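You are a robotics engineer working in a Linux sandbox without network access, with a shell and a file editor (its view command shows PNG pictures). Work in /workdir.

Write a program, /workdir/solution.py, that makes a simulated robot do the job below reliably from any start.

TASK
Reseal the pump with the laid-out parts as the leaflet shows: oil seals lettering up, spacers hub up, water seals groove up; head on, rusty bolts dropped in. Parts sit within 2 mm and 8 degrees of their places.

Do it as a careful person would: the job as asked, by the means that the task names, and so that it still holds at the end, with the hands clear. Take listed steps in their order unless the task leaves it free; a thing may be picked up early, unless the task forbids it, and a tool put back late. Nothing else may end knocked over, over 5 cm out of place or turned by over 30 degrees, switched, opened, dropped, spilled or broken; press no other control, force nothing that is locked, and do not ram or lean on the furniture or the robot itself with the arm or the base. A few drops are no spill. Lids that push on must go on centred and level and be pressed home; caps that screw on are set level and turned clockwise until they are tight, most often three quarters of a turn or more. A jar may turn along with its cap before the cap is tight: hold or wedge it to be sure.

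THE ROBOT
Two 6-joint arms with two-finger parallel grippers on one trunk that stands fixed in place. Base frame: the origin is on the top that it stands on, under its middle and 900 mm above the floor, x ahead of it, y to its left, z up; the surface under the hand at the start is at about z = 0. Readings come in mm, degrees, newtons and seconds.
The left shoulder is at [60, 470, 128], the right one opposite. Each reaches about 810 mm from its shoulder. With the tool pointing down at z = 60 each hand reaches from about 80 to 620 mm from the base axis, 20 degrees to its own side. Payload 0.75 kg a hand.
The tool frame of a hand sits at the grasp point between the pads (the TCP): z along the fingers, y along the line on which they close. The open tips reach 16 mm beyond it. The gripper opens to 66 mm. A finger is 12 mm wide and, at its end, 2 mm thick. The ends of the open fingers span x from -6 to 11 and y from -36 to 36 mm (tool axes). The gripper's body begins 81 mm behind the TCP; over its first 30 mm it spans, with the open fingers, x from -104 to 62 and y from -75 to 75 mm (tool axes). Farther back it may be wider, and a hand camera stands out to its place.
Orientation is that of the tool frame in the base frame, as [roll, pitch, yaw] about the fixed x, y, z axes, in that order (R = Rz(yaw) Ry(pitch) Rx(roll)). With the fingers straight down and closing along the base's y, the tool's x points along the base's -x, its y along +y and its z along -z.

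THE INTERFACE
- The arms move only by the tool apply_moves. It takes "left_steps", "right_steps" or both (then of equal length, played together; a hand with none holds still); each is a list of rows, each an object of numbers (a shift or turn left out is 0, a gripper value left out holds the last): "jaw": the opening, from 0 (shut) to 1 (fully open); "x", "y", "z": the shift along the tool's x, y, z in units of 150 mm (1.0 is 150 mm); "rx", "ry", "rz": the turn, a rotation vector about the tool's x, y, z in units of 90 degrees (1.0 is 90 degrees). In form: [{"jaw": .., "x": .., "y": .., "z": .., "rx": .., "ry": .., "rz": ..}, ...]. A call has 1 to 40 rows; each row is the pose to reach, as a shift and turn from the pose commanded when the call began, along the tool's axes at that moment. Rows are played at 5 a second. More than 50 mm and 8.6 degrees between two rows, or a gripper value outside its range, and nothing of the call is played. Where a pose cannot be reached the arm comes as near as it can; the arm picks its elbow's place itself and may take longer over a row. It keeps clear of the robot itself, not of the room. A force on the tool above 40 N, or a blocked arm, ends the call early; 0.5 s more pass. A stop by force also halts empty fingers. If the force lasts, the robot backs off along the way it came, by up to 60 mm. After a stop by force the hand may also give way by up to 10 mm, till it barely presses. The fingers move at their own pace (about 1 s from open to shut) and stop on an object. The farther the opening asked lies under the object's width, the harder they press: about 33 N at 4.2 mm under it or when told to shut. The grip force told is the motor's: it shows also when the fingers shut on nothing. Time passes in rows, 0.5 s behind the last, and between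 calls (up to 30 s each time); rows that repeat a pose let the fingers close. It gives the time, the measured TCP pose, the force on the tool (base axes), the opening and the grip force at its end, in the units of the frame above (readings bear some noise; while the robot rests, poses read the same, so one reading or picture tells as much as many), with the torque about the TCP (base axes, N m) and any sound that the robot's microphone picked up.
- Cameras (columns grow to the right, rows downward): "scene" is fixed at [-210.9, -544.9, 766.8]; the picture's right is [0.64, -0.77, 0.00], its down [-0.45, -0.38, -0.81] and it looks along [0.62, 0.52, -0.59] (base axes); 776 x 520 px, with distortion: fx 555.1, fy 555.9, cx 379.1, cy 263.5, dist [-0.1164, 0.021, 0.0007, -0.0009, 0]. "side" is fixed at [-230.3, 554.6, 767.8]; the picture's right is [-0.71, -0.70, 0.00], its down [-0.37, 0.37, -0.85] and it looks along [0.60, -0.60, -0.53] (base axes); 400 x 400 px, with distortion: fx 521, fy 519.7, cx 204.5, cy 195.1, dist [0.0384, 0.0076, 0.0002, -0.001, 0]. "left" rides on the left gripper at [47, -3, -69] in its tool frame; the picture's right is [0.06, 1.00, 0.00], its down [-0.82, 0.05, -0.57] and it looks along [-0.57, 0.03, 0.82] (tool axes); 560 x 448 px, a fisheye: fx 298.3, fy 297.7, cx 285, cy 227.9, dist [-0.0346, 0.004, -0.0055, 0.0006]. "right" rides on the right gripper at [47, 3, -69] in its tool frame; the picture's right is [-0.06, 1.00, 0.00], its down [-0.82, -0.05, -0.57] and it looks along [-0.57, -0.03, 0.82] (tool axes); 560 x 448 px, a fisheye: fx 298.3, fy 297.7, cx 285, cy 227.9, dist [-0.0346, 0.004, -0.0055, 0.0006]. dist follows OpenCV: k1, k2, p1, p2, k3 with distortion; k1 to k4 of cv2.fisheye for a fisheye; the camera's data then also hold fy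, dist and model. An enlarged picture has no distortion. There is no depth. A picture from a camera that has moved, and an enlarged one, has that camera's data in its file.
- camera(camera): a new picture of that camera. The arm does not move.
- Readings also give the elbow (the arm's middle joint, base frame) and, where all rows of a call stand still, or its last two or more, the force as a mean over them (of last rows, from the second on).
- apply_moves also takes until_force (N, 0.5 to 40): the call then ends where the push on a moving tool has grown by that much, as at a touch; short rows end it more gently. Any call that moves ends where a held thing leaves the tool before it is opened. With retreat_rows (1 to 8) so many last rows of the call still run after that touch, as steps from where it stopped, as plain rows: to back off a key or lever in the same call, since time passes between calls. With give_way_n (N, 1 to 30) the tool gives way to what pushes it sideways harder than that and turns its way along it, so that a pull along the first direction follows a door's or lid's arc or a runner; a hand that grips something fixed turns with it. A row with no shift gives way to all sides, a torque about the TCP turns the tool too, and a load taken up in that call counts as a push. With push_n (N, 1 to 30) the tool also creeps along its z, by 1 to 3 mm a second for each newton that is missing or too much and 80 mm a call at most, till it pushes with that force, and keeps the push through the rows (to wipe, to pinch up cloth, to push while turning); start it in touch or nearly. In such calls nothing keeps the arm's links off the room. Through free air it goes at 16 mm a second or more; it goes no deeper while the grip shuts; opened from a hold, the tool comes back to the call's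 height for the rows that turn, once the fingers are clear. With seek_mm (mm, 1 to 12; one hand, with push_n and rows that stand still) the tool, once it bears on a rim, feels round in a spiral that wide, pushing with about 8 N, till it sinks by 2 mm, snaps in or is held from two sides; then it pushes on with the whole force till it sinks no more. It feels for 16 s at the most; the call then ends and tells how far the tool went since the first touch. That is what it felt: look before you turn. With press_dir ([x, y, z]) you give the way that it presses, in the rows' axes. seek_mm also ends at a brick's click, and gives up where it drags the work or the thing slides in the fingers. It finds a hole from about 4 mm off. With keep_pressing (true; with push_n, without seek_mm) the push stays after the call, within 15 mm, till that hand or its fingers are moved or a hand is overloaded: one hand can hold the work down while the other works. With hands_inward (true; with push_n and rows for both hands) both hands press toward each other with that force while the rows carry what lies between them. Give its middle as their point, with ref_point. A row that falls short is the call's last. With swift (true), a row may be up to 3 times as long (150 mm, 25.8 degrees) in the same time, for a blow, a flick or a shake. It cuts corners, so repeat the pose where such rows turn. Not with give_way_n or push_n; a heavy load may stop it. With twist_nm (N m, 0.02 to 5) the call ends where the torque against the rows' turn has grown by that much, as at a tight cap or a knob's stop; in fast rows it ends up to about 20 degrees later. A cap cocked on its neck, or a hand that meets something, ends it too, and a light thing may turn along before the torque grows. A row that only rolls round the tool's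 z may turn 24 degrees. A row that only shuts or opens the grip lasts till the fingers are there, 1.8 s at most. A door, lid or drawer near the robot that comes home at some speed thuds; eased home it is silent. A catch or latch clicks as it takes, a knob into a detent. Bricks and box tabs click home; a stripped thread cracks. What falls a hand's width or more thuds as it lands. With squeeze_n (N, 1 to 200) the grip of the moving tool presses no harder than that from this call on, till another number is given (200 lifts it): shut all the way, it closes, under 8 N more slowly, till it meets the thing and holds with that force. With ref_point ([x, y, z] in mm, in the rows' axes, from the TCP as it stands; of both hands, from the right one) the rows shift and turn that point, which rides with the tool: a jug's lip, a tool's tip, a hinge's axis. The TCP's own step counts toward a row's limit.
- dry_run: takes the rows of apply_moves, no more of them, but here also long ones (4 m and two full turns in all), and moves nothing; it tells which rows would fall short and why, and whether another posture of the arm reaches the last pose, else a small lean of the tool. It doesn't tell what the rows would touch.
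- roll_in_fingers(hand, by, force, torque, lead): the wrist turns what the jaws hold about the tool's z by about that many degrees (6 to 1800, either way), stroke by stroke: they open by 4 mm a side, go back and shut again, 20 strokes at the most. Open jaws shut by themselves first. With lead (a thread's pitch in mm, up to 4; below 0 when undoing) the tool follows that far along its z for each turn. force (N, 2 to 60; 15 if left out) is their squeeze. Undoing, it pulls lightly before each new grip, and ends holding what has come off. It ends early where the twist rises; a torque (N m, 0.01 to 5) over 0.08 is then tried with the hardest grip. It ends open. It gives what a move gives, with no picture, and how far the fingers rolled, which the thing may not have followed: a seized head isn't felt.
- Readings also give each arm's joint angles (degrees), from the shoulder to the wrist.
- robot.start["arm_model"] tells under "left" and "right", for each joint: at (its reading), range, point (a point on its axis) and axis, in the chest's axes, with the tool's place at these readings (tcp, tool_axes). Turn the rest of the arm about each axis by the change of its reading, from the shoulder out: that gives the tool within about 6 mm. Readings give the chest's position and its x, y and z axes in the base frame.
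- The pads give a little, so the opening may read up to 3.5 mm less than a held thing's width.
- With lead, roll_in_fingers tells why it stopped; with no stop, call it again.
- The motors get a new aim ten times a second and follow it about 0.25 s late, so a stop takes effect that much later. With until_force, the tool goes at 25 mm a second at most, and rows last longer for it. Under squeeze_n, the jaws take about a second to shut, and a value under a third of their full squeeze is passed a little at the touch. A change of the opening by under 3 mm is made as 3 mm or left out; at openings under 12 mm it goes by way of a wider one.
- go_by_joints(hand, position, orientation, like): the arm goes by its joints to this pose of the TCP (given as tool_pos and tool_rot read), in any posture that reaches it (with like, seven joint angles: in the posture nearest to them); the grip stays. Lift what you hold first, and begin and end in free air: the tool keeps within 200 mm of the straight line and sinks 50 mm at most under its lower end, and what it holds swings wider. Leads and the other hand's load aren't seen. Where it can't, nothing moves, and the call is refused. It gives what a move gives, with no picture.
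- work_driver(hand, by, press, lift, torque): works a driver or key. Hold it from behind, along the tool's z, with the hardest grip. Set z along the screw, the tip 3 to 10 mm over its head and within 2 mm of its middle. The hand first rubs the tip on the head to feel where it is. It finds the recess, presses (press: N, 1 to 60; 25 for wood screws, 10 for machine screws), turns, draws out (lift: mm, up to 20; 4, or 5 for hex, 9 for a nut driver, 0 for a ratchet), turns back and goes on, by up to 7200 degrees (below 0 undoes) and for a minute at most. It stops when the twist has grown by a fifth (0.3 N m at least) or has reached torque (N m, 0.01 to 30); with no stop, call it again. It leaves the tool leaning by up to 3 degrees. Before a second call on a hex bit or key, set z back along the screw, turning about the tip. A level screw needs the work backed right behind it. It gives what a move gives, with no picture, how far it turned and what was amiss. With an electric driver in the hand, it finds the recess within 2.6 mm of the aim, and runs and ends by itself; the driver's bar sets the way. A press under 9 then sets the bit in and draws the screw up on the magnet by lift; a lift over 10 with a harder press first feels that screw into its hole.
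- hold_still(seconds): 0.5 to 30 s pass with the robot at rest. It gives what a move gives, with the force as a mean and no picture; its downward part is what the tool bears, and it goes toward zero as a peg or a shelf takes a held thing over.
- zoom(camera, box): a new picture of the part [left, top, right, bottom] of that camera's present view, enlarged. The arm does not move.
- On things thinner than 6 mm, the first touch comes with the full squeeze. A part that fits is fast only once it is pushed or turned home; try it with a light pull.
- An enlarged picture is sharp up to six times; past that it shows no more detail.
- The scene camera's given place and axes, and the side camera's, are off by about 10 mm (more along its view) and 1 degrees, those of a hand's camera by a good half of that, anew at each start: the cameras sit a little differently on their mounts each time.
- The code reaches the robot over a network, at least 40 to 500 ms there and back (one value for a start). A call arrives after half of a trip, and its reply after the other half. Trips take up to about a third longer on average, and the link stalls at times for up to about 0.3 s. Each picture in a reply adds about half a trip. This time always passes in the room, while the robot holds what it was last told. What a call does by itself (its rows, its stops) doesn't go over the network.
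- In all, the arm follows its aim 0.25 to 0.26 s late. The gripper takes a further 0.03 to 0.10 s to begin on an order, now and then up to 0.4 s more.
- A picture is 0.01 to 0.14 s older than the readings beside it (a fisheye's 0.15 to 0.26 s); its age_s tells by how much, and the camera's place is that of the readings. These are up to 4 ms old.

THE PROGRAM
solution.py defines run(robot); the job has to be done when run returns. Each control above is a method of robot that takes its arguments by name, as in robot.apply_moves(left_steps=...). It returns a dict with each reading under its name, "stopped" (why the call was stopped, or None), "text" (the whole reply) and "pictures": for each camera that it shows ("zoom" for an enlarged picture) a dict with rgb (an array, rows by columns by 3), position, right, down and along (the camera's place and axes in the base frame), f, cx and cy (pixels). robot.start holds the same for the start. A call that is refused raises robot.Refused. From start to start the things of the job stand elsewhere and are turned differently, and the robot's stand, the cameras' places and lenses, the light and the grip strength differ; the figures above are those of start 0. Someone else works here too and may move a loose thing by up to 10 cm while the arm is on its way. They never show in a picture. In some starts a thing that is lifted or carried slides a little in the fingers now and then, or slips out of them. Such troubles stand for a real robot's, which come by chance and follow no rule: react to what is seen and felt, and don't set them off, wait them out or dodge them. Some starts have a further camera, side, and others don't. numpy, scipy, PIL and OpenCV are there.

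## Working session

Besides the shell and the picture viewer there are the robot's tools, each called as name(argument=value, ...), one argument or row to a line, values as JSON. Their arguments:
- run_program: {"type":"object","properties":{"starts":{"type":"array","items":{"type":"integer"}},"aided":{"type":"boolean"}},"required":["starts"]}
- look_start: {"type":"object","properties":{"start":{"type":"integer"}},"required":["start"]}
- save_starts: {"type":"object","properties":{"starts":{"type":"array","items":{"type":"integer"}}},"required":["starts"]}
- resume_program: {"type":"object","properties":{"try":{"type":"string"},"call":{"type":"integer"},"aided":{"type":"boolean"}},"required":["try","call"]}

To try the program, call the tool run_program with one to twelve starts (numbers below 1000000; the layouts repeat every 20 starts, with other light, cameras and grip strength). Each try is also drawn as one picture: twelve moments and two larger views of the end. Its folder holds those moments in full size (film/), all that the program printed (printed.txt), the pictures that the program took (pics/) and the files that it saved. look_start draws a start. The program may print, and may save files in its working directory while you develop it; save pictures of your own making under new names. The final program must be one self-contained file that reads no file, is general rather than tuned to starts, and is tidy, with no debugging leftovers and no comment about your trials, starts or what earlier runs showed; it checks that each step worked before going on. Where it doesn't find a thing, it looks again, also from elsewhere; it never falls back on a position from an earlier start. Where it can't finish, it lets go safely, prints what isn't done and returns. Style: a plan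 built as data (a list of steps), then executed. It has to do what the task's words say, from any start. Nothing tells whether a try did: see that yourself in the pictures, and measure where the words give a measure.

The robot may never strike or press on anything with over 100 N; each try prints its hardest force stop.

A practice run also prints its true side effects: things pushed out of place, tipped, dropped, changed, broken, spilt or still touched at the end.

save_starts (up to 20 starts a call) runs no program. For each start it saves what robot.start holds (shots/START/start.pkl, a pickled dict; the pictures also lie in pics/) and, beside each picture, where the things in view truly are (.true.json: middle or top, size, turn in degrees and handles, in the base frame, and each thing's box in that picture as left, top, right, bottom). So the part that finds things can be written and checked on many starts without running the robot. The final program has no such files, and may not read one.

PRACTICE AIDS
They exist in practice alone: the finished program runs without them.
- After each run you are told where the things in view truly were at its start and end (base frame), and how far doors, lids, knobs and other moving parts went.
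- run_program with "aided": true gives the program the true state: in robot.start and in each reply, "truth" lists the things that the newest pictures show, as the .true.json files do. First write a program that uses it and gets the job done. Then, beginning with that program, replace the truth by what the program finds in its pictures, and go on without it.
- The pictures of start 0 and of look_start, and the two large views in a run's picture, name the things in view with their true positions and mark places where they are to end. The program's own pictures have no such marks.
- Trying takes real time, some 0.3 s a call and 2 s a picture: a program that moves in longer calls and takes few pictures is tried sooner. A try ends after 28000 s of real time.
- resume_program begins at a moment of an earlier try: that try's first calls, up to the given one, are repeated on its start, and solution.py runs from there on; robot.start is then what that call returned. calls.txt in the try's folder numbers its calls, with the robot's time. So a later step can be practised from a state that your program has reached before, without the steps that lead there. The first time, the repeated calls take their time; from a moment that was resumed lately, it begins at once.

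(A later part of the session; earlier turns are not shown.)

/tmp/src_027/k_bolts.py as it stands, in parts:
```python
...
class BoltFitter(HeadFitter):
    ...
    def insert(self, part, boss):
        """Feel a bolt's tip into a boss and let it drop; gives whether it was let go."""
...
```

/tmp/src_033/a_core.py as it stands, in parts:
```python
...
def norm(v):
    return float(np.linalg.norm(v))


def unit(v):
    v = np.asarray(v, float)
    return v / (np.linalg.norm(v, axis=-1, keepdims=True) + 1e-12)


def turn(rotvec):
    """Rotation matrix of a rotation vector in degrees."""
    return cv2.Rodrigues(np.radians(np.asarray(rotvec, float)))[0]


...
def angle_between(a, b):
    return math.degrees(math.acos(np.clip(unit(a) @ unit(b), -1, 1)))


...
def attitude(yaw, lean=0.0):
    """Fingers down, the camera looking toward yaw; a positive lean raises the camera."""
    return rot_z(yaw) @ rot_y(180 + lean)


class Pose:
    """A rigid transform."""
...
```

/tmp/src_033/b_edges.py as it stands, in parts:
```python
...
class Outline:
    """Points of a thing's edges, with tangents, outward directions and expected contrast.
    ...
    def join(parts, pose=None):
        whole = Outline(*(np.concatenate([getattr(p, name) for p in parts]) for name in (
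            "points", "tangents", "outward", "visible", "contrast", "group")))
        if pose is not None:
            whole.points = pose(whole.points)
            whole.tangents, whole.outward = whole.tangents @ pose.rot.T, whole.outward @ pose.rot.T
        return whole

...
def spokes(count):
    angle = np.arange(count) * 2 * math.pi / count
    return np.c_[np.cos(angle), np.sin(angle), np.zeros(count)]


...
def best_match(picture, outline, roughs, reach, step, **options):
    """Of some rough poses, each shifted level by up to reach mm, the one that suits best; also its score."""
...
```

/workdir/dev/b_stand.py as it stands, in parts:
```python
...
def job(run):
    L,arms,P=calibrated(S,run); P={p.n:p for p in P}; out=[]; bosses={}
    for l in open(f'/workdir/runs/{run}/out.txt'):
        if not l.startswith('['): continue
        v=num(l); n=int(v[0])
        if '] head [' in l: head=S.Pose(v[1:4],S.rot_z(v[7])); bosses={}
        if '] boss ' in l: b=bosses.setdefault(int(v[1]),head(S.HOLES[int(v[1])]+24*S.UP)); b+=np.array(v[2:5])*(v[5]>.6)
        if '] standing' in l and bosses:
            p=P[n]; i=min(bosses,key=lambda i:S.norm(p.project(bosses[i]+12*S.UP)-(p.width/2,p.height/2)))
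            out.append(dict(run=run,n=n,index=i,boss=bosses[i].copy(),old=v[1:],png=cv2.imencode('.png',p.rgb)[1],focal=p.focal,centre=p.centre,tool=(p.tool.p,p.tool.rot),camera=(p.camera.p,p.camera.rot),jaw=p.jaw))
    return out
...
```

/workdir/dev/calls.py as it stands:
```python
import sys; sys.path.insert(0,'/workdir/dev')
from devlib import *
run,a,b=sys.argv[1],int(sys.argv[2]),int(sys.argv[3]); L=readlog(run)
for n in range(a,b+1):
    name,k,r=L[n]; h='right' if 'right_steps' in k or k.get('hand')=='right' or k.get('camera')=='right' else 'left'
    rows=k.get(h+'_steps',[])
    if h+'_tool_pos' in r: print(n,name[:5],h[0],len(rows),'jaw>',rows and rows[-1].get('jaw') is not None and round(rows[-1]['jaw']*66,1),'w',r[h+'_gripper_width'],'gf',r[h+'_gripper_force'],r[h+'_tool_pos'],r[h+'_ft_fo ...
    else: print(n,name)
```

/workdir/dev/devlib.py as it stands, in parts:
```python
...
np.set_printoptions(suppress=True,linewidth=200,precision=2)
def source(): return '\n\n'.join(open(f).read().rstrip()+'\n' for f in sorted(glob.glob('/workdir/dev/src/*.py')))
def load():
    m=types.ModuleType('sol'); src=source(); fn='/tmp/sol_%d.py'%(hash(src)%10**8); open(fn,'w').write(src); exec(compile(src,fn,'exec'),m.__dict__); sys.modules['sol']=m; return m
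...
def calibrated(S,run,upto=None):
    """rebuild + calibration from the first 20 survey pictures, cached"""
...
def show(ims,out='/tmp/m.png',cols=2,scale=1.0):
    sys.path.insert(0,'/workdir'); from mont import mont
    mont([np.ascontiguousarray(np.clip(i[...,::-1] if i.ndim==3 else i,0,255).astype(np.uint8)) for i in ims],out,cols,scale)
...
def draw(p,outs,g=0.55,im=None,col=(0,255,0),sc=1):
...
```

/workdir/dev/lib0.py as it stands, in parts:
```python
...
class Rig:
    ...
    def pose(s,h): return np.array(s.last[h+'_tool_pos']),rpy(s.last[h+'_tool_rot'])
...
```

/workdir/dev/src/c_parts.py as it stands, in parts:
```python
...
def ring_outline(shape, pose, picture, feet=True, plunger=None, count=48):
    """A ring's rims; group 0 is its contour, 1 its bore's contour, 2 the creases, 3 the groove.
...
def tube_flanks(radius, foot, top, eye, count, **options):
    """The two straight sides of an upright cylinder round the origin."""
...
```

View /tmp/m.png

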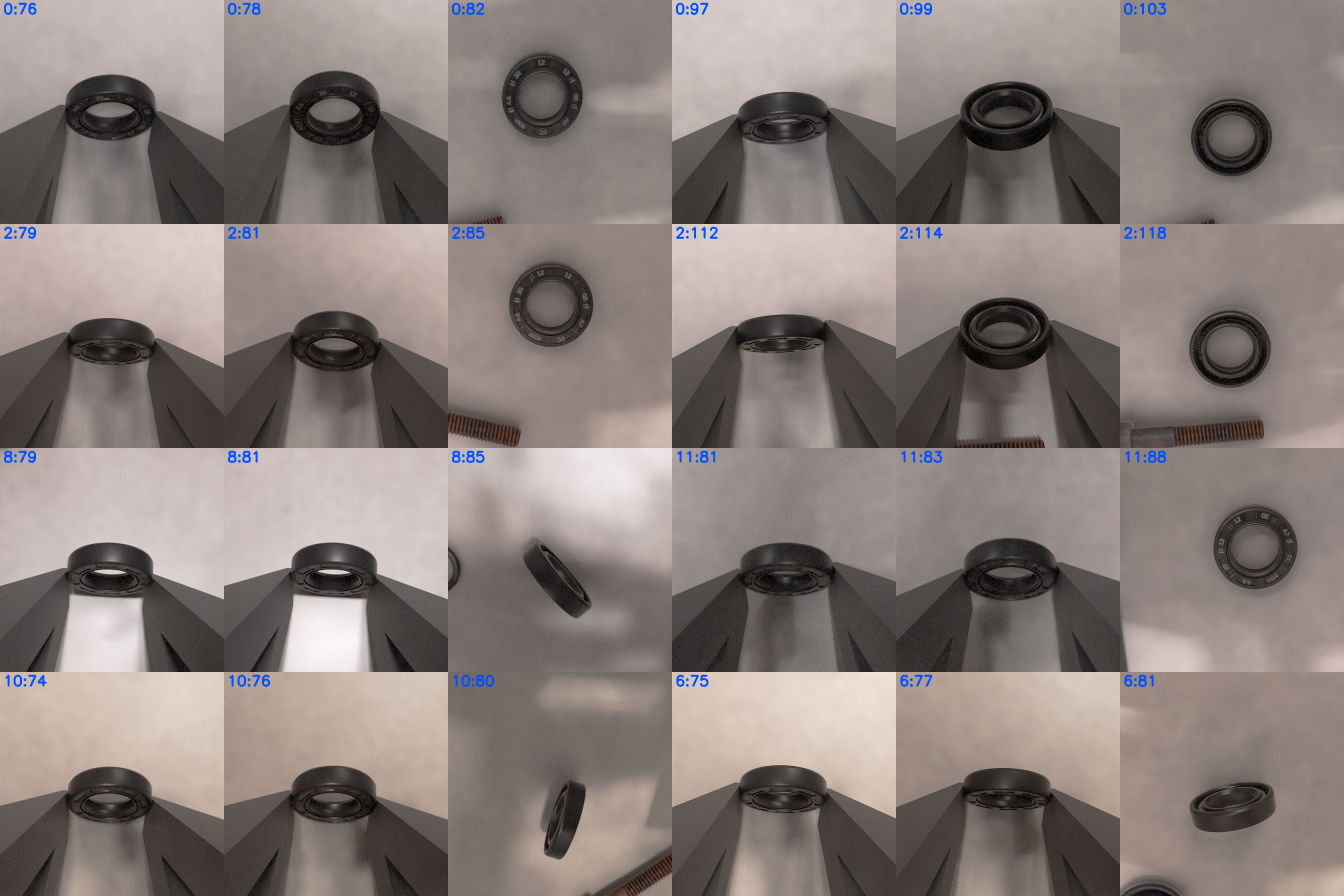

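```bash
cd /workdir; for i in 1 7 2 11 0 9 8; do echo "== $i"; grep "\] down\|not held\|relocate\|hold " runs/034_start$i/out.txt | cut -c1-130 | head -12; done; python dev/calls.py 034_start7 71 84 | cut -c1-150; grep -h "\] down" runs/0[23][0-9]_start*/out.txt | awk '{print $(NF-1)}' | sort -n | uniq -c
```

```text
== 1
[64] relocate oil seal [333.38 -84.92   1.73] [12.1  -1.35  0.4 ] 0.52 0.68 False
[69] down [-1.22 -0.25 -1.01] left -10 -45 0
[71] not held oil seal 0.00
[75] relocate oil seal [335.75 -79.41   1.93] [2.37 5.51 0.2 ] 2.70 0.66 False
[82] down [-0.38 -1.52  0.79] left -20 -45 0
[84] not held oil seal 0.00
[89] relocate oil seal [340.44 -83.05   4.92] [ 4.69 -3.64  2.98] 19.08 0.83 False
[95] down [-0.13  0.98  0.42] right -40 -45 0
[97] not held oil seal 0.00
[102] relocate oil seal [331.12 -77.91   3.06] [-9.33  5.14 -1.85] 1.24 0.78 False
[106] down [-0.08  0.66 -1.21] left -80 -45 0
[108] not held oil seal 0.00
== 7
[72] relocate oil seal [ 418.83 -256.66   -0.24] [-2.59  4.84 -0.25] 0.15 0.65 False
[78] down [-1.01  0.57 -0.47] right -40 -45 0
[82] not held oil seal 0.00
[86] relocate oil seal [ 420.21 -257.36    0.07] [ 1.38 -0.7   0.31] 2.87 0.69 False
[93] down [-0.04  0.08 -0.29] right -40 -45 0
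[95] not held oil seal 0.00
[99] relocate oil seal [ 422.74 -259.73    0.4 ] [ 2.53 -2.37  0.33] 3.05 0.65 False
[101] down [-0.75 -0.12 -1.23] right -40 -45 0
[103] not held oil seal 0.00
[107] relocate oil seal [ 422.78 -259.77    0.68] [ 0.04 -0.04  0.28] 2.65 0.63 False
[110] down [-0.99 -0.53 -1.08] right -40 -45 0
[112] not held oil seal 0.00
== 2
[64] relocate oil seal [ 226.41 -146.72    0.26] [ 1.06 -1.82  0.3 ] 0.54 0.77 False
[72] down [0.1  0.4  0.34] left -120 -45 0
[75] hold oil seal [ 7.36  0.26 17.71] [-1.02 -0.24  1.09] 0.52 0.74 jaw 19.40
[88] relocate oil seal [189.84 -43.24   1.15] [3.65 0.95 1.13] 3.97 0.70 True
[92] down [ 0.45  1.38 -0.72] left -160 -45 0
[94] not held oil seal 0.00
[100] relocate oil seal [178.68 -46.05   1.07] [-11.15  -2.81  -0.07] 1.40 0.63 True
[105] down [0.63 0.58 0.05] right 150 -45 0
[108] hold oil seal [ 5.37  0.7  17.39] [-2.77  0.2   0.51] 13.84 0.47 jaw 19.40
[120] relocate clean spacer [411.21  60.4    2.23] [3.21 1.4  1.38] 0.33 0.74 False
== 11
[67] relocate oil seal [288.25  92.13   0.48] [-0.2  -0.17  0.04] 0.57 0.57 False
[74] down [0.19 1.36 2.95] right 100 -45 0
[77] hold oil seal [ 7.14 -0.05 21.59] [-4.55 -0.55  4.08] 1.72 0.56 jaw 19.50
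[91] relocate oil seal [269.99 119.79   0.36] [7.36 5.92 0.03] 3.34 0.62 True
[94] down [-0.01  1.11  2.95] right 20 -45 0
[96] not held oil seal 0.40
[100] relocate oil seal [259.55 118.27   0.37] [-10.44  -1.52   0.01] 0.33 0.51 True
[109] down [-1.5   1.49  3.26] right 20 -45 0
[112] hold oil seal [ 5.27  0.9  23.75] [-4.29  0.4   4.12] 2.33 0.58 jaw 19.50
[124] relocate clean spacer [448.93  25.79   2.2 ] [0.93 0.79 1.77] 0.59 0.71 False
== 0
[64] relocate oil seal [ 210.56 -198.89    0.75] [-1.35 -0.04  1.51] 9.57 0.62 False
[70] down [0.63 0.68 1.43] left -60 -45 0
[73] hold oil seal [ 6.16  0.77 19.67] [-3.81  0.27  2.27] 1.90 0.56 jaw 19.40
[85] relocate oil seal [173.89 -44.62   0.3 ] [-0.37  0.25  0.17] 2.01 0.80 True
[90] down [ 0.07 -0.83 -0.26] right 150 -45 0
[93] hold oil seal [ 5.84  0.28 20.51] [-1.93 -0.22  3.69] 0.28 0.75 jaw 19.40
[105] relocate clean spacer [440.76  27.09  -0.82] [1.76 1.09 0.27] 1.03 0.72 False
== 9
[63] relocate oil seal [446.99  26.52   2.13] [-0.76  2.51  0.8 ] 0.97 0.70 False
[69] down [-0.69 -0.08  0.4 ] right 80 -45 0
[72] hold oil seal [ 9.04  0.49 16.95] [ 0.73 -0.01 -0.03] 0.37 0.82 jaw 19.10
[86] relocate oil seal [239.53 118.18   0.61] [2.83 3.18 0.14] 2.72 0.65 True
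[93] down [-0.54  1.06  0.91] right 30 -45 0
[96] hold oil seal [ 9.72  0.4  16.74] [-0.01 -0.1  -0.15] 0.62 0.66 jaw 19.20
[108] relocate clean spacer [ 245.27 -148.4     1.81] [-0.73 -1.4   0.62] 0.87 0.63 False
== 8
[64] relocate oil seal [ 404.96 -127.91   -2.98] [ 2.84 -3.98  0.56] 0.73 0.60 False
[72] down [ 0.17 -0.37  1.97] left -40 -45 0
[75] hold oil seal [10.78  0.7  14.72] [ 1.39  0.2  -3.41] 0.74 0.74 jaw 19.40
[87] relocate oil seal [369.25  53.02  -2.03] [-2.7   6.13 -0.07] 0.02 0.10 True
[90] relocate clean spacer [272.5  122.78  -3.08] [-0.5   0.78 -1.16] 0.23 0.71 False
71 apply r 27 jaw> 36.0 w 36.0 gf 0.0 [393.0, -231.5, 30.2] [0.9, 3.0, 4.3]  []
72 zoom
73 apply r 4 jaw> 29.0 w 29.1 gf 0.1 [416.9, -249.7, 31.6] [6.7, 9.9, -5.3]  []
74 apply r 4 jaw> False w 29.1 gf 0.1 [417.1, -248.8, 31.5] [1.8, 2.2, -4.7]  []
75 apply r 3 jaw> False w 29.1 gf 0.0 [418.2, -248.4, 32.0] [5.9, 7.2, -4.8]  []
76 apply r 4 jaw> False w 29.1 gf 0.2 [417.0, -249.6, 32.0] [1.3, 2.0, -3.7]  []
77 apply r 4 jaw> False w 29.1 gf 0.1 [417.7, -248.8, 32.4] [2.6, 4.3, -3.7]  []
78 apply r 6 jaw> False w 29.1 gf 0.1 [415.0, -250.9, 18.8] [-2.2, -2.4, 3.3]  []
79 apply r 2 jaw> 0.0 w 9.6 gf 3.2 [414.5, -250.3, 18.7] [-1.4, -0.4, 5.4]  []
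80 apply r 7 jaw> False w 0.0 gf 18.3 [414.2, -250.0, 18.3] [2.4, 1.7, -0.6] stopped in row 1 (right hand): the held thing left the tool; []
81 go_by l 0 jaw> [] w 66.0 gf 0.1 [275.8, 419.4, 241.6] [-4.8, 1.8, -4.7]  []
82 go_by r 0 jaw> [] w 0.0 gf 19.1 [413.9, -250.1, 18.1] [-1.2, -2.5, -2.4]  []
83 apply r 2 jaw> 27.0 w 27.0 gf 0.1 [413.9, -250.0, 18.2] [1.7, 1.9, -2.0]  []
84 apply r 5 jaw> False w 27.0 gf 0.1 [413.8, -249.2, 39.7] [-0.3, -0.8, -7.4]  []
      1 -179.67
      6 -170
     19 -160
      9 -150
     17 -140
     19 -130
      1 -122.69
     15 -120
      5 -110
     14 -100
      1 -93.38
      1 -90
      1 -85.99
      2 -80
      8 -70
      1 -68.81
      4 -60
      6 -50
     46 -45
     15 -40
    239 -35
     29 -30
     24 -25
     23 -20
     11 -15
    108 -10
     53 -5
    663 0
     17 5
      5 10
      3 15
      4 20
      7 30
      1 40
```

```bash
cd /workdir; cat > /tmp/picks.py <<'E'
import glob,re,collections,numpy as np
C=collections.defaultdict(list)
for d in sorted(glob.glob('/workdir/runs/02[6-9]*/out.txt')+glob.glob('/workdir/runs/03[013]*/out.txt')):
    T=open(d).read().split('\n'); kind=None
    for i,l in enumerate(T):
        m=re.match(r'\[\d+\] relocate ([a-z ]+) \[',l)
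        if m: kind=m[1].replace('clean ','').replace('scuffed ','')
        m=re.match(r'\[(\d+)\] down \[(.*)\] (left|right) (\S+) (\S+) (\S+)$',l)
        if m:
            nxt=T[i+1:i+3]; bad=any('not held' in x for x in nxt)
            C[kind,int(m[5])].append(bad)
            if kind!='bolt' and (int(m[5])<=-30 or bad): print(d.split('/')[3],m[1],kind,m[2],m[3],m[5],'|',nxt[0][:90])
for k in sorted(C): print(k,len(C[k]),sum(C[k]),end='; ')
E
python /tmp/picks.py
```

```text
027_start21 69 oil seal 0.63 0.28 0.5  left -35 | [72] hold oil seal [ 7.27  0.7  18.77] [-1.33  0.2   2.28] 3.43 0.58 jaw 19.50
027_start24 305 water seal -0.11 -0.38  0.14 left -30 | [308] hold water seal [ 4.17  0.49 20.78] [-3.99 -0.01  4.02] 0.65 0.53 jaw 18.40
029_start28 90 oil seal  0.42 -0.04  0.01 right -35 | [93] hold oil seal [ 6.93  0.6  17.89] [-1.14  0.1   1.6 ] 0.44 0.69 jaw 19.00
029_start28 430 spacer -1.64  0.39 -2.96 left -35 | [432] flange [ 0.86 -1.07  4.  ]
029_start28 451 spacer  1.51 -2.28 -3.32 left -35 | [453] STOPPED stopped in row 2 (left hand): the force on the tool passed its limit at 42 N
029_start28 522 spacer  0.43 -1.14 -0.77 left -40 | [524] flange [ 2.88 -3.54  6.83]
029_start28 814 water seal  0.38 -0.44  0.54 left 0 | [822] hold water seal [ 2.24  0.4  16.83] [-0.83 -0.1  -0.2 ] 0.25 0.05 jaw 30.30
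029_start28 830 water seal  0.48 -0.45  0.77 left 0 | [838] hold water seal [ 2.74  0.48 17.13] [-0.24 -0.02 -0.04] 0.41 0.04 jaw 30.30
029_start30 67 oil seal 1.   0.94 0.67 right -40 | [70] hold oil seal [ 9.29  0.2  15.74] [-0.61 -0.3  -0.3 ] 0.69 0.75 jaw 19.30
029_start30 174 spacer -1.16  2.23 -2.86 left -10 | [176] flange [0.52 0.16 3.07]
029_start34 149 spacer  0.21  0.19 -0.54 right -40 | [152] hold scuffed spacer [11.38  0.3  18.62] [-1.38 -0.2  -0.56] 0.33 0.82 jaw 17.90
029_start34 202 spacer  0.24  0.11 -0.19 right -20 | [204] STOPPED stopped in row 7 (right hand): the held thing left the tool; the commanded p
029_start35 513 water seal  1.4  -0.64 -1.68 left -45 | [516] hold water seal [ 7.59  0.37 15.17] [ 0.3  -0.13 -0.21] 1.34 0.68 jaw 18.50
029_start38 89 oil seal  1.35 -0.83  4.99 left -40 | [91] not held oil seal 0.00
029_start38 685 water seal  1.08 -0.47  1.3  left -45 | [688] hold water seal [ 5.85  0.18 22.06] [-4.69 -0.32  5.86] 1.83 0.61 jaw 19.10
029_start39 168 spacer  0.99 -0.71 -0.38 left -10 | [170] flange [ 1.77 -0.33  4.31]
029_start39 248 spacer  0.01  1.02 -2.01 left -25 | [250] STOPPED stopped in row 4 (left hand): the held thing left the tool; the commanded po
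029_start39 305 spacer -1.11  0.51 -1.64 left -30 | [308] hold clean spacer [ 8.24  0.38 20.38] [-0.67 -0.12  0.39] 0.07 0.80 jaw 17.60
029_start53 121 oil seal  0.27 -0.18  0.45 right -30 | [124] hold oil seal [ 7.78  0.27 17.75] [-0.13 -0.23  0.51] 0.35 0.69 jaw 19.10
029_start53 327 water seal 0.8  0.05 0.96 left 0 | [330] hold water seal [ 1.55  0.4  16.7 ] [-0.4  -0.1  -0.17] 0.72 0.07 jaw 20.80
029_start56 193 spacer  1.08 -1.01 -0.18 left 0 | [195] STOPPED stopped in row 5 (left hand): the held thing left the tool; the commanded po
030_start30 76 oil seal  0.89 -0.54  0.66 right -40 | [79] hold oil seal [ 8.77 -0.21 15.91] [-0.56 -0.71 -0.42] 4.08 0.70 jaw 19.30
030_start34 162 spacer -0.24  0.4   0.66 right -45 | [165] hold scuffed spacer [11.43  0.26 18.06] [ 0.33 -0.24 -0.67] 0.23 0.73 jaw 17.60
030_start34 288 water seal  0.5   0.57 -0.06 left -10 | [291] hold water seal [ 5.2   0.47 16.63] [-0.07 -0.03 -0.05] 5.86 0.07 jaw 19.90
030_start35 257 spacer  1.56 -3.11  5.59 left 0 | [259] not held clean spacer 0.00
030_start35 458 water seal 1.38 0.23 1.23 left -30 | [461] hold water seal [ 8.35  0.49 16.97] [-0.02 -0.01 -0.19] 1.77 0.75 jaw 18.70
030_start38 195 spacer 2.15 2.59 6.46 right 0 | [196] STOPPED stopped in row 2 (right hand): the held thing left the tool; the commanded p
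030_start38 205 spacer 3.26 3.44 5.98 right 0 | [207] not held clean spacer 0.00
030_start38 417 water seal  0.12 -0.67  0.11 left -45 | [420] hold water seal [ 8.09  0.93 16.33] [-0.54  0.43 -0.51] 1.88 0.40 jaw 18.30
030_start40 485 water seal -0.54  1.74  0.52 right -45 | [488] hold water seal [ 6.9   0.57 18.15] [-1.45  0.07  1.01] 2.06 0.31 jaw 18.60
030_start41 242 spacer 1.28 0.34 0.65 right -30 | [245] hold clean spacer [10.85  0.38 19.28] [ 0.11 -0.12  0.23] 0.15 0.78 jaw 17.70
030_start41 255 spacer  1.81 -2.24  5.25 left 0 | [257] not held clean spacer 0.00
030_start42 70 oil seal 0.57 0.18 0.31 left -45 | [73] hold oil seal [ 8.28  0.09 16.38] [-0.13 -0.41  0.07] 1.53 0.49 jaw 19.20
030_start43 253 spacer  0.98 -4.28  5.84 left 0 | [255] not held clean spacer 0.00
030_start44 148 oil seal -0.68  0.24 -1.24 right -30 | [151] hold oil seal [ 6.    0.19 18.91] [-0.73 -0.31  2.98] 0.46 0.72 jaw 19.10
030_start45 275 water seal 0.77 1.92 0.34 right 0 | [278] hold water seal [ 7.66  0.7  18.39] [2.43 0.2  2.06] 13.67 0.13 jaw 20.50
030_start46 202 spacer 2.15 2.46 5.62 right 0 | [204] STOPPED stopped in row 3 (right hand): the held thing left the tool; the commanded p
030_start46 216 spacer 1.96 2.4  5.55 right 0 | [218] not held clean spacer 0.00
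030_start46 272 spacer 1.55 2.53 5.74 right 0 | [274] not held clean spacer 0.00
030_start46 331 spacer 2.78 3.36 5.95 right 0 | [333] not held clean spacer 0.00
030_start46 342 spacer 2.17 2.73 5.72 right 0 | [343] STOPPED stopped in row 1 (right hand): the force on the tool passed its limit at 40 
030_start46 400 spacer 1.94 3.24 6.47 right 0 | [401] STOPPED stopped in row 1 (right hand): the force on the tool passed its limit at 40 
030_start46 563 water seal 0.69 0.09 0.36 left 0 | [566] hold water seal [ 5.78  0.61 18.68] [2.87 0.11 2.41] 9.31 0.19 jaw 20.70
030_start47 214 spacer 1.66 3.33 5.12 right 0 | [216] not held clean spacer 0.00
031_start41 291 spacer 0.23 0.07 1.5  right -30 | [294] hold clean spacer [ 9.63  0.48 19.65] [-0.65 -0.02 -0.59] 0.27 0.77 jaw 17.90
031_start41 413 water seal  0.31  0.81 -0.47 left 0 | [416] hold water seal [ 1.89  1.1  15.75] [-0.1   0.6  -0.02] 0.94 0.09 jaw 19.40
031_start46 306 water seal -0.17 -0.54  0.4  left 0 | [309] hold water seal [ 6.55  0.61 20.15] [3.56 0.11 3.53] 4.07 0.26 jaw 20.70
031_start48 95 oil seal -0.06  0.13  0.06 right -35 | [98] hold oil seal [ 4.91  0.36 19.08] [-1.96 -0.14  3.85] 1.05 0.66 jaw 19.30
031_start50 71 oil seal -0.06  1.35  0.64 right -40 | [74] hold oil seal [ 8.95  0.45 16.13] [-0.65 -0.05 -0.05] 0.48 0.73 jaw 19.40
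031_start54 156 spacer -0.6   0.74  0.64 right -40 | [159] hold scuffed spacer [11.06  0.14 18.32] [ 0.3  -0.36 -0.79] 0.65 0.78 jaw 17.80
031_start55 236 spacer -0.87 -0.8   0.93 right 0 | [239] hold clean spacer [ 5.01  0.45 22.54] [ 2.52 -0.05  2.72] 12.91 0.21 jaw 18.50
031_start55 348 water seal  0.36  0.01 -0.18 left -30 | [351] hold water seal [ 8.67  0.27 15.92] [ 0.21 -0.23 -0.21] 0.47 0.74 jaw 18.50
031_start58 101 oil seal -0.02 -0.18  0.72 right -35 | [104] hold oil seal [ 9.    0.59 15.16] [ 0.19  0.09 -1.97] 10.16 0.55 jaw 19.20
031_start58 323 water seal 0.65 0.01 0.47 left -45 | [326] hold water seal [ 9.72  0.57 16.19] [ 0.2   0.07 -0.22] 0.46 0.60 jaw 18.50
033_start28 111 oil seal -0.62 -0.54 -0.28 right -45 | [113] not held oil seal 0.00
033_start28 171 oil seal  0.08 -0.23 -0.43 right -35 | [174] hold oil seal [ 7.15  0.6  17.41] [-0.81  0.1   0.94] 0.61 0.68 jaw 19.40
033_start34 154 spacer 0.81 0.62 0.64 right -45 | [157] hold scuffed spacer [11.82  0.22 17.65] [ 0.03 -0.28 -0.34] 0.22 0.70 jaw 17.60
033_start35 284 spacer -0.55  1.59  0.04 left -5 | [286] not held clean spacer 0.00
033_start35 293 spacer -0.43  0.99 -0.21 left -5 | [295] not held clean spacer 0.00
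033_start35 307 spacer 0.35 0.58 0.45 left 5 | [309] not held clean spacer 0.70
033_start35 525 water seal -0.43 -0.31  0.91 left -40 | [528] hold water seal [ 6.91  0.44 17.66] [-1.55 -0.06  1.1 ] 0.40 0.69 jaw 19.80
033_start41 301 spacer -0.16  0.48  0.76 right -30 | [304] hold clean spacer [ 9.59  0.4  19.78] [-0.11 -0.1  -0.07] 0.77 0.77 jaw 17.90
033_start42 72 oil seal 1.04 0.54 0.18 right -30 | [75] hold oil seal [ 9.23  0.38 14.99] [ 2.07 -0.12 -0.38] 2.74 0.64 jaw 19.20
033_start50 203 oil seal  0.85 -1.3   0.72 left -40 | [206] hold oil seal [10.49  0.53 16.33] [ 0.59  0.03 -0.03] 0.48 0.71 jaw 19.00
033_start50 425 water seal  0.02 -0.34  0.09 right 0 | [428] hold water seal [ 2.81  0.73 16.3 ] [-0.33  0.23 -0.  ] 3.27 0.09 jaw 20.70
033_start53 143 oil seal  0.15 -1.02  0.39 right -30 | [146] hold oil seal [ 5.77  0.49 18.12] [-1.31 -0.01  0.64] 0.28 0.66 jaw 19.10
033_start53 297 water seal -0.01 -0.31  0.01 right 0 | [300] hold water seal [ 2.66  0.49 16.  ] [-0.28 -0.01 -0.21] 0.39 0.09 jaw 20.80
033_start53 371 water seal -0.24  0.68  0.89 left 0 | [374] hold water seal [ 3.08  0.38 16.91] [-0.15 -0.12 -0.1 ] 0.26 0.05 jaw 20.80
('bolt', -45) 5 0; ('bolt', -40) 1 0; ('bolt', -35) 232 3; ('bolt', -30) 8 0; ('bolt', -25) 10 0; ('bolt', -20) 3 0; ('bolt', -15) 8 0; ('bolt', -10) 11 0; ('bolt', -5) 18 0; ('bolt', 0) 67 0; ('bolt', 5) 4 0; ('bolt', 10) 1 0; ('bolt', 15) 3 0; ('bolt', 30) 5 0; ('oil seal', -45) 2 1; ('oil seal', -40) 5 1; ('oil seal', -35) 5 0; ('oil seal', -30) 4 0; ('oil seal', -25) 6 0; ('oil seal', -20) 3 0; ('oil seal', -10) 30 0; ('oil seal', -5) 11 0; ('oil seal', 0) 203 0; ('oil seal', 5) 1 0; ('spacer', -45) 2 0; ('spacer', -40) 3 0; ('spacer', -35) 2 0; ('spacer', -30) 4 0; ('spacer', -25) 2 1; ('spacer', -20) 8 1; ('spacer', -15) 3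 0; ('spacer', -10) 35 2; ('spacer', -5) 16 2; ('spacer', 0) 195 14; ('spacer', 5) 1 1; ('water seal', -45) 5 0; ('water seal', -40) 1 0; ('water seal', -30) 3 0; ('water seal', -25) 6 0; ('water seal', -20) 3 0; ('water seal', -10) 28 1; ('water seal', -5) 8 0; ('water seal', 0) 195 10; ('water seal', 5) 11 0; 
```

```bash
cd /workdir; cat > /tmp/graze.py <<'E'
import sys; sys.path.insert(0,'/workdir/dev')
from devlib import *
import re
from multiprocessing import Pool
S=load(); S.note=lambda *a: None
from sol import *
def one(run):
    T=open(f'/workdir/runs/{run}/out.txt').read().split('\n'); cases=[]
    for i,l in enumerate(T):
        m=re.match(r'\[(\d+)\] relocate ([a-z ]+) \[([^\]]*)\] \[([^\]]*)\]',l)
        if not m or m[2]=='bolt' or l.endswith('True'): continue
        d=re.match(r'\[(\d+)\] down \[(.*)\] (left|right) (\S+) (\S+) (\S+)$',T[i+1])
        if not d or int(d[5])>-25: continue
        h=re.match(r'\[(\d+)\] hold [a-z ]+ \[([^\]]*)\] \[([^\]]*)\]',T[i+2])
        f=lambda s:np.array(s.split(),float)
        cases.append((int(m[1]),m[2].replace('clean ','').replace('scuffed ',''),f(m[3]),f(m[3])-f(m[4]),f(d[2]),attitude(float(d[4]),float(d[5])),f(h[3]) if h else None))
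    if not cases: return []
    L,arms,P=calibrated(S,run,max(c[0] for c in cases)+1); P={p.n:p for p in P}; out=[]
    for c in cases:
        p=P[c[0]]; p.arm=None; out.append((run,p)+c)
    return out
runs=[os.path.basename(os.path.dirname(d)) for d in sorted(glob.glob('/workdir/runs/029*/out.txt')+glob.glob('/workdir/runs/03[0134]*/out.txt'))]
with Pool(2) as p: R=sum(p.map(one,runs),[])
pickle.dump(R,open('/tmp/graze.pkl','wb')); print(len(R))
E
time python /tmp/graze.py; cat > /tmp/gr2.py <<'E'
import sys; sys.path.insert(0,'/workdir/dev')
from devlib import *
S=load(); S.note=lambda *a: None
from sol import *
R=pickle.load(open('/tmp/graze.pkl','rb')); ims=[]
for run,p,n,shape,got,rough,down,rot,dh in R:
    sight=unit(got-p.camera.p); e=None if dh is None else (rot@dh)@sight
    if (e is None or abs(e)>4) and len(ims)<12 and not (run[-6:] in('start7','start1') and n>90):
        print(run,n,shape,e); ims.append(draw(p,ring_outline(shape,Pose(got,LEVEL),p,feet=False)))
show(ims,cols=4,scale=0.6)
E
python /tmp/gr2.py
```

```text
65
029_start28 426 spacer None
029_start28 519 spacer None
029_start38 84 oil seal None
029_start38 680 water seal 7.2519613973473565
029_start39 243 spacer None
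031_start48 92 oil seal 4.286860417598719
033_start28 103 oil seal None
034_start1 64 oil seal None
034_start1 75 oil seal None
034_start1 89 oil seal None
034_start11 67 oil seal 5.580777391473974
034_start7 72 oil seal None
real	0m19.561s
user	0m32.690s
sys	0m2.060s
```

View /tmp/m.png

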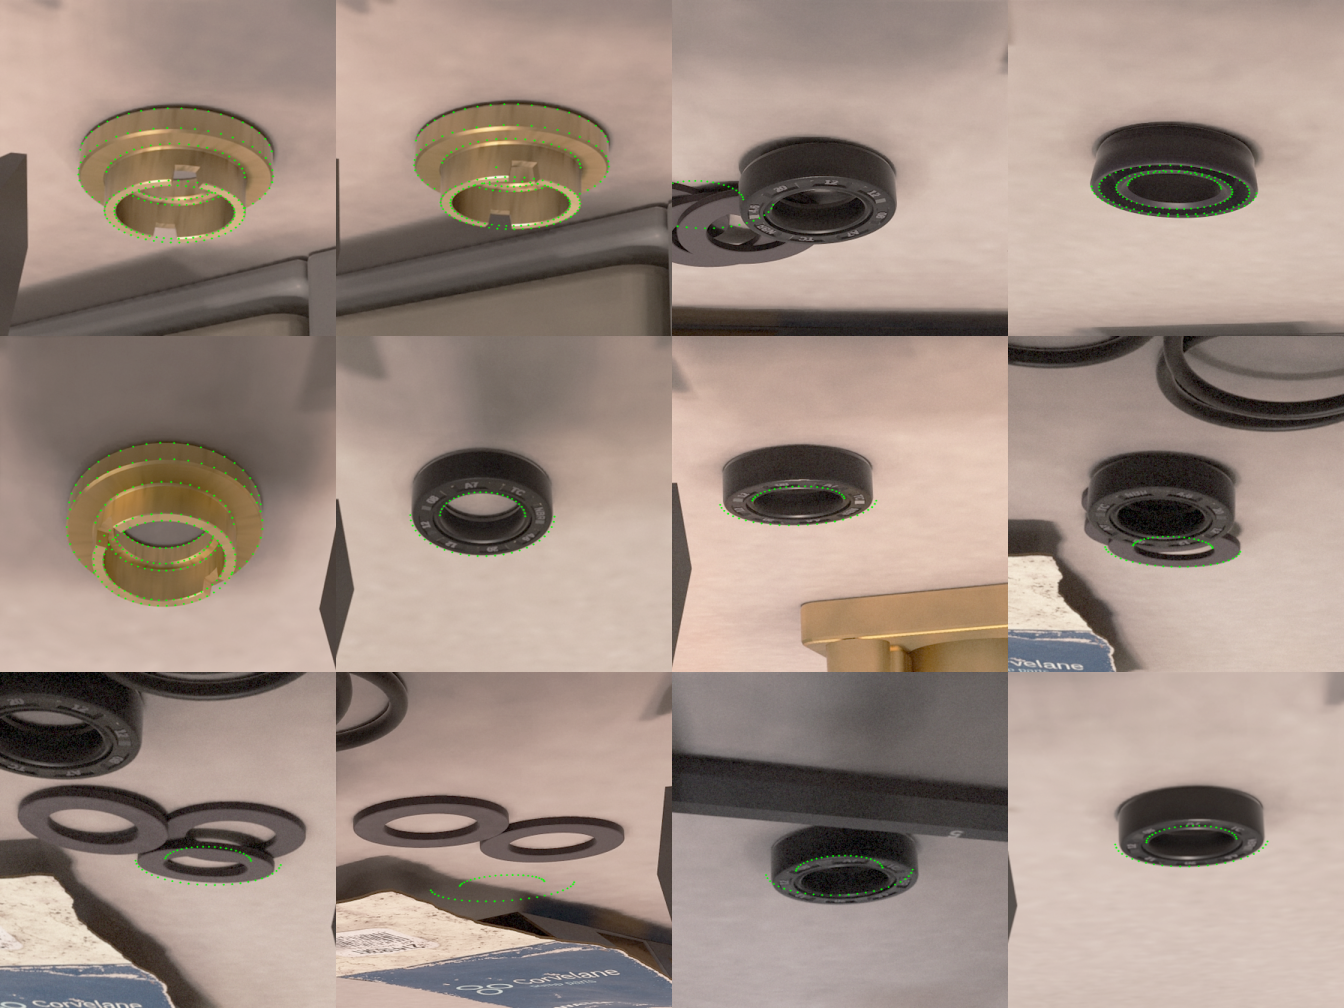

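```bash
cd /workdir; cat > /tmp/gr3.py <<'E'
import sys; sys.path.insert(0,'/workdir/dev')
from devlib import *
S=load(); S.note=lambda *a: None
from sol import *
def lying_outline(shape,pose,picture,feet=False):
    whole=ring_outline(shape,pose,picture,feet)
    eye=pose.inv()(picture.camera.p)
    if shape.endswith('spacer') or angle_between(eye,UP)<45: return whole
    (foot,_),(top,z)=TUBES[shape][0,0]
    sides=[tube_flanks(foot+(top-foot)*k,z*k-0.5,z*k+0.5,eye,4,contrast=1) for k in (0.4,0.6,0.8)]
    return Outline.join([whole,Outline.join(sum(sides,[]),pose)])
def see2(picture, shape, rough, reach, keep, sp):
    def fitted(start, tilt, reaches):
        return Fit([picture], outline, start, (sp, sp, 2, tilt, tilt, FIXED), LEVEL, reaches, yellow)
    def match(roughs):
        s=best_match(picture, partial(outline,feet=True), roughs, reach, 3, yellow=yellow)[0]
        eye=picture.camera.p
        if keep and angle_between(eye-rough.p,UP)>45: s.p=eye+unit(s.p-eye)*norm(rough.p-eye)
        return s
    outline, yellow = partial(lying_outline, shape), float(shape.endswith("spacer"))
    start=match([Pose(rough.p, LEVEL)])
    level, tilted = fitted(start, 1, (14, 8, 5, 3)), [fitted(start, 8, (18, 14, 10, 8, 5, 3))]
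    if max(level.share, tilted[0].share) < 0.72:
        propped = [Pose(rough.p + 0.15 * tilt * UP, turn(np.cross(UP, low) * tilt)) for tilt in (9, 18) for low in spokes(10)]
        tilted.append(fitted(match(propped), 6, (14, 10, 8, 5, 3)))
    return max([level] + tilted, key=lambda fit: fit.share + 0.06 * (fit is level))
R=pickle.load(open('/tmp/graze.pkl','rb')); E=[]
for run,p,n,shape,got,rough,down,rot,dh in R:
    if run[-7:] in('_start7','_start1') and n>80: continue
    sight=unit(got-p.camera.p); true=got+(0 if dh is None else (rot@dh)@sight)*sight
    row=[(got-true)@sight]; sh=[]
    for keep,sp in ((0,2),(1,2),(1,4)):
        f=see2(p,shape,Pose(rough,LEVEL),7,keep,sp); row.append((f.pose.p-true)@sight); sh.append(f.share)
    print(run,n,shape[:5],'sl %.0f'%angle_between(-sight,UP),'?' if dh is None else ' ',np.round(row,1),np.round(sh,2),'lat %.1f tilt %.0f'%(norm(np.cross(f.pose.p-true,sight)),angle_between(f.pose.rot[:,2],UP)))
    if dh is not None: E.append(row)
print(np.sqrt(np.mean(np.square(E),0)),np.abs(E).max(0))
E
python /tmp/gr3.py
```

```text
029_start28 87 oil s sl 62   [-1.9 -0.7 -0.7 -0.7] [0.88 0.88 0.88] lat 0.2 tilt 0
029_start28 426 space sl 61 ? [ 0.  -0.  -0.   0.1] [0.79 0.79 0.78] lat 0.0 tilt 0
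029_start28 519 space sl 65 ? [0.  0.  0.1 0.3] [0.79 0.8  0.8 ] lat 0.0 tilt 0
029_start30 63 oil s sl 66   [-0.  -1.  -1.  -1.1] [0.83 0.83 0.83] lat 0.1 tilt 1
029_start34 145 space sl 66   [-0.1 -0.1 -1.  -1.1] [0.75 0.8  0.8 ] lat 0.1 tilt 0
029_start35 118 oil s sl 54   [-0.5 -1.4 -1.5 -1.5] [0.89 0.89 0.89] lat 0.0 tilt 0
029_start35 510 water sl 68   [ 0.3 -0.7  0.6  0.8] [0.8  0.8  0.79] lat 0.0 tilt 10
029_start35 682 water sl 49   [0.5 0.5 0.5 0.5] [0.86 0.86 0.86] lat 0.0 tilt 0
029_start38 84 oil s sl 65 ? [ 0.   4.7 -7.1 -6.6] [0.32 0.36 0.36] lat 6.0 tilt 3
029_start38 680 water sl 69   [-7.3 -7.7 -7.1 -7.3] [0.79 0.76 0.77] lat 0.0 tilt 1
029_start39 243 space sl 47 ? [ 0.   0.  -0.3 -0.3] [0.83 0.84 0.85] lat 0.1 tilt 0
029_start39 300 space sl 51   [-0.6 -0.6 -0.7 -0.7] [0.78 0.8  0.79] lat 0.0 tilt 0
029_start53 117 oil s sl 59   [-0.5 -1.3 -1.3 -1.3] [0.9 0.9 0.9] lat 0.0 tilt 0
030_start30 68 oil s sl 67   [ 0.1 -0.8 -0.8 -0.8] [0.81 0.81 0.81] lat 0.1 tilt 1
030_start34 156 space sl 70   [ 0.7  0.8 -0.6 -0.6] [0.6 0.7 0.7] lat 0.1 tilt 0
030_start35 181 oil s sl 53   [-0.2 -1.1 -1.1 -1.1] [0.89 0.89 0.89] lat 0.0 tilt 0
030_start35 405 water sl 50   [ 0.2  0.1 -0.   0. ] [0.87 0.88 0.88] lat 0.0 tilt 0
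030_start35 451 water sl 54   [0.2 0.6 0.6 0.7] [0.8  0.8  0.79] lat 0.0 tilt 10
030_start38 93 oil s sl 50   [ 0.5 -0.7 -1.  -1.1] [0.86 0.86 0.86] lat 0.1 tilt 5
030_start38 411 water sl 71   [ 0.2  0.1 -0.  -0.2] [0.77 0.78 0.79] lat 0.0 tilt 1
030_start40 480 water sl 61   [-1.4 -2.  -1.7 -1.6] [0.73 0.74 0.75] lat 0.0 tilt 11
030_start41 239 space sl 58   [-0.2 -0.2 -0.3 -0.3] [0.75 0.75 0.75] lat 0.0 tilt 0
030_start42 67 oil s sl 68   [-0.1  3.3  4.   4.4] [0.57 0.63 0.62] lat 0.6 tilt 9
030_start44 144 oil s sl 58   [-3.  -1.3 -1.4 -1.2] [0.9 0.9 0.9] lat 0.2 tilt 0
030_start47 329 water sl 54   [-0.4 -0.6 -0.6 -0.5] [0.89 0.89 0.88] lat 0.0 tilt 0
031_start41 287 space sl 59   [0.2 0.2 0.1 0.1] [0.76 0.75 0.75] lat 0.0 tilt 0
031_start48 92 oil s sl 55   [-4.3 -1.8 -1.7 -1.6] [0.89 0.89 0.89] lat 0.1 tilt 0
031_start50 68 oil s sl 67   [-0.3 -1.2 -1.3 -1.3] [0.85 0.84 0.84] lat 0.1 tilt 1
031_start54 151 space sl 70   [ 0.8  0.8 -0.4 -0.4] [0.66 0.7  0.7 ] lat 0.1 tilt 0
031_start55 127 oil s sl 52   [ 0.2 -0.3 -0.3 -0.3] [0.9 0.9 0.9] lat 0.0 tilt 0
031_start55 346 water sl 53   [0.3 0.2 0.2 0.1] [0.89 0.89 0.89] lat 0.0 tilt 0
031_start58 92 oil s sl 59   [1.9 1.  1.  0.9] [0.68 0.69 0.68] lat 0.1 tilt 0
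031_start58 316 water sl 73   [ 0.3  0.2 -0.  -0.1] [0.7 0.7 0.7] lat 0.0 tilt 1
031_start59 206 space sl 49   [-0.1 -0.1 -0.2 -0.2] [0.87 0.87 0.87] lat 0.0 tilt 0
033_start28 103 oil s sl 70 ? [0.  5.2 5.7 5.7] [0.86 0.84 0.84] lat 0.2 tilt 0
033_start28 166 oil s sl 61   [-1.2 -0.5 -0.4 -0.4] [0.89 0.89 0.89] lat 0.1 tilt 0
033_start34 149 space sl 69   [ 0.3  0.3 -0.4 -0.3] [0.67 0.72 0.72] lat 0.0 tilt 0
033_start35 130 oil s sl 54   [-0.1 -0.9 -1.  -1. ] [0.89 0.89 0.89] lat 0.0 tilt 0
033_start35 459 water sl 49   [0.7 0.6 0.7 0.7] [0.87 0.87 0.87] lat 0.0 tilt 0
033_start35 520 water sl 60   [-1.6 -0.8  0.1  0.2] [0.83 0.8  0.79] lat 0.1 tilt 10
033_start41 297 space sl 57   [ 0.   0.  -0.1 -0.1] [0.77 0.77 0.77] lat 0.0 tilt 0
033_start42 68 oil s sl 47   [1.  0.4 0.4 0.4] [0.87 0.87 0.87] lat 0.0 tilt 9
033_start50 200 oil s sl 63   [ 0.3 -1.3 -1.3 -1.3] [0.86 0.87 0.87] lat 0.1 tilt 0
033_start53 135 oil s sl 59   [-1.2 -1.  -0.9 -0.9] [0.9 0.9 0.9] lat 0.0 tilt 0
034_start0 64 oil s sl 73   [-3.8 -1.9 -1.6 -1.5] [0.71 0.77 0.79] lat 1.6 tilt 4
034_start1 64 oil s sl 72 ? [  0.  -17.8  -9.6  -9.3] [0.5  0.69 0.67] lat 6.8 tilt 0
034_start1 75 oil s sl 69 ? [ 0.   0.1 -0.6 -0.4] [0.49 0.52 0.51] lat 0.8 tilt 4
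034_start10 64 oil s sl 68   [0.1 0.  0.  0. ] [0.87 0.87 0.87] lat 0.0 tilt 1
034_start11 67 oil s sl 69   [-5.6 -5.6 -5.9 -5.9] [0.83 0.83 0.83] lat 1.4 tilt 1
034_start2 64 oil s sl 71   [-1.4 -1.5 -1.5 -1.5] [0.85 0.85 0.85] lat 0.1 tilt 1
034_start4 64 oil s sl 75   [ 0.3 -3.7 -4.  -4. ] [0.8  0.81 0.81] lat 0.4 tilt 3
034_start5 64 oil s sl 67   [-2.9 -3.4 -3.8 -3.8] [0.86 0.86 0.87] lat 0.5 tilt 1
034_start6 65 oil s sl 70   [-0.6 -1.5 -1.6 -1.5] [0.83 0.83 0.83] lat 0.0 tilt 1
034_start7 72 oil s sl 69 ? [0.  5.5 6.3 6.4] [0.76 0.77 0.77] lat 0.3 tilt 0
034_start8 64 oil s sl 68   [ 3.7 -0.7 -1.3 -1.4] [0.83 0.84 0.84] lat 0.4 tilt 1
034_start9 63 oil s sl 71   [ 0.3 -1.3 -1.5 -1.5] [0.82 0.83 0.83] lat 0.1 tilt 1
[1.88 1.85 1.87 1.91] [7.25 7.68 7.09 7.26]
```

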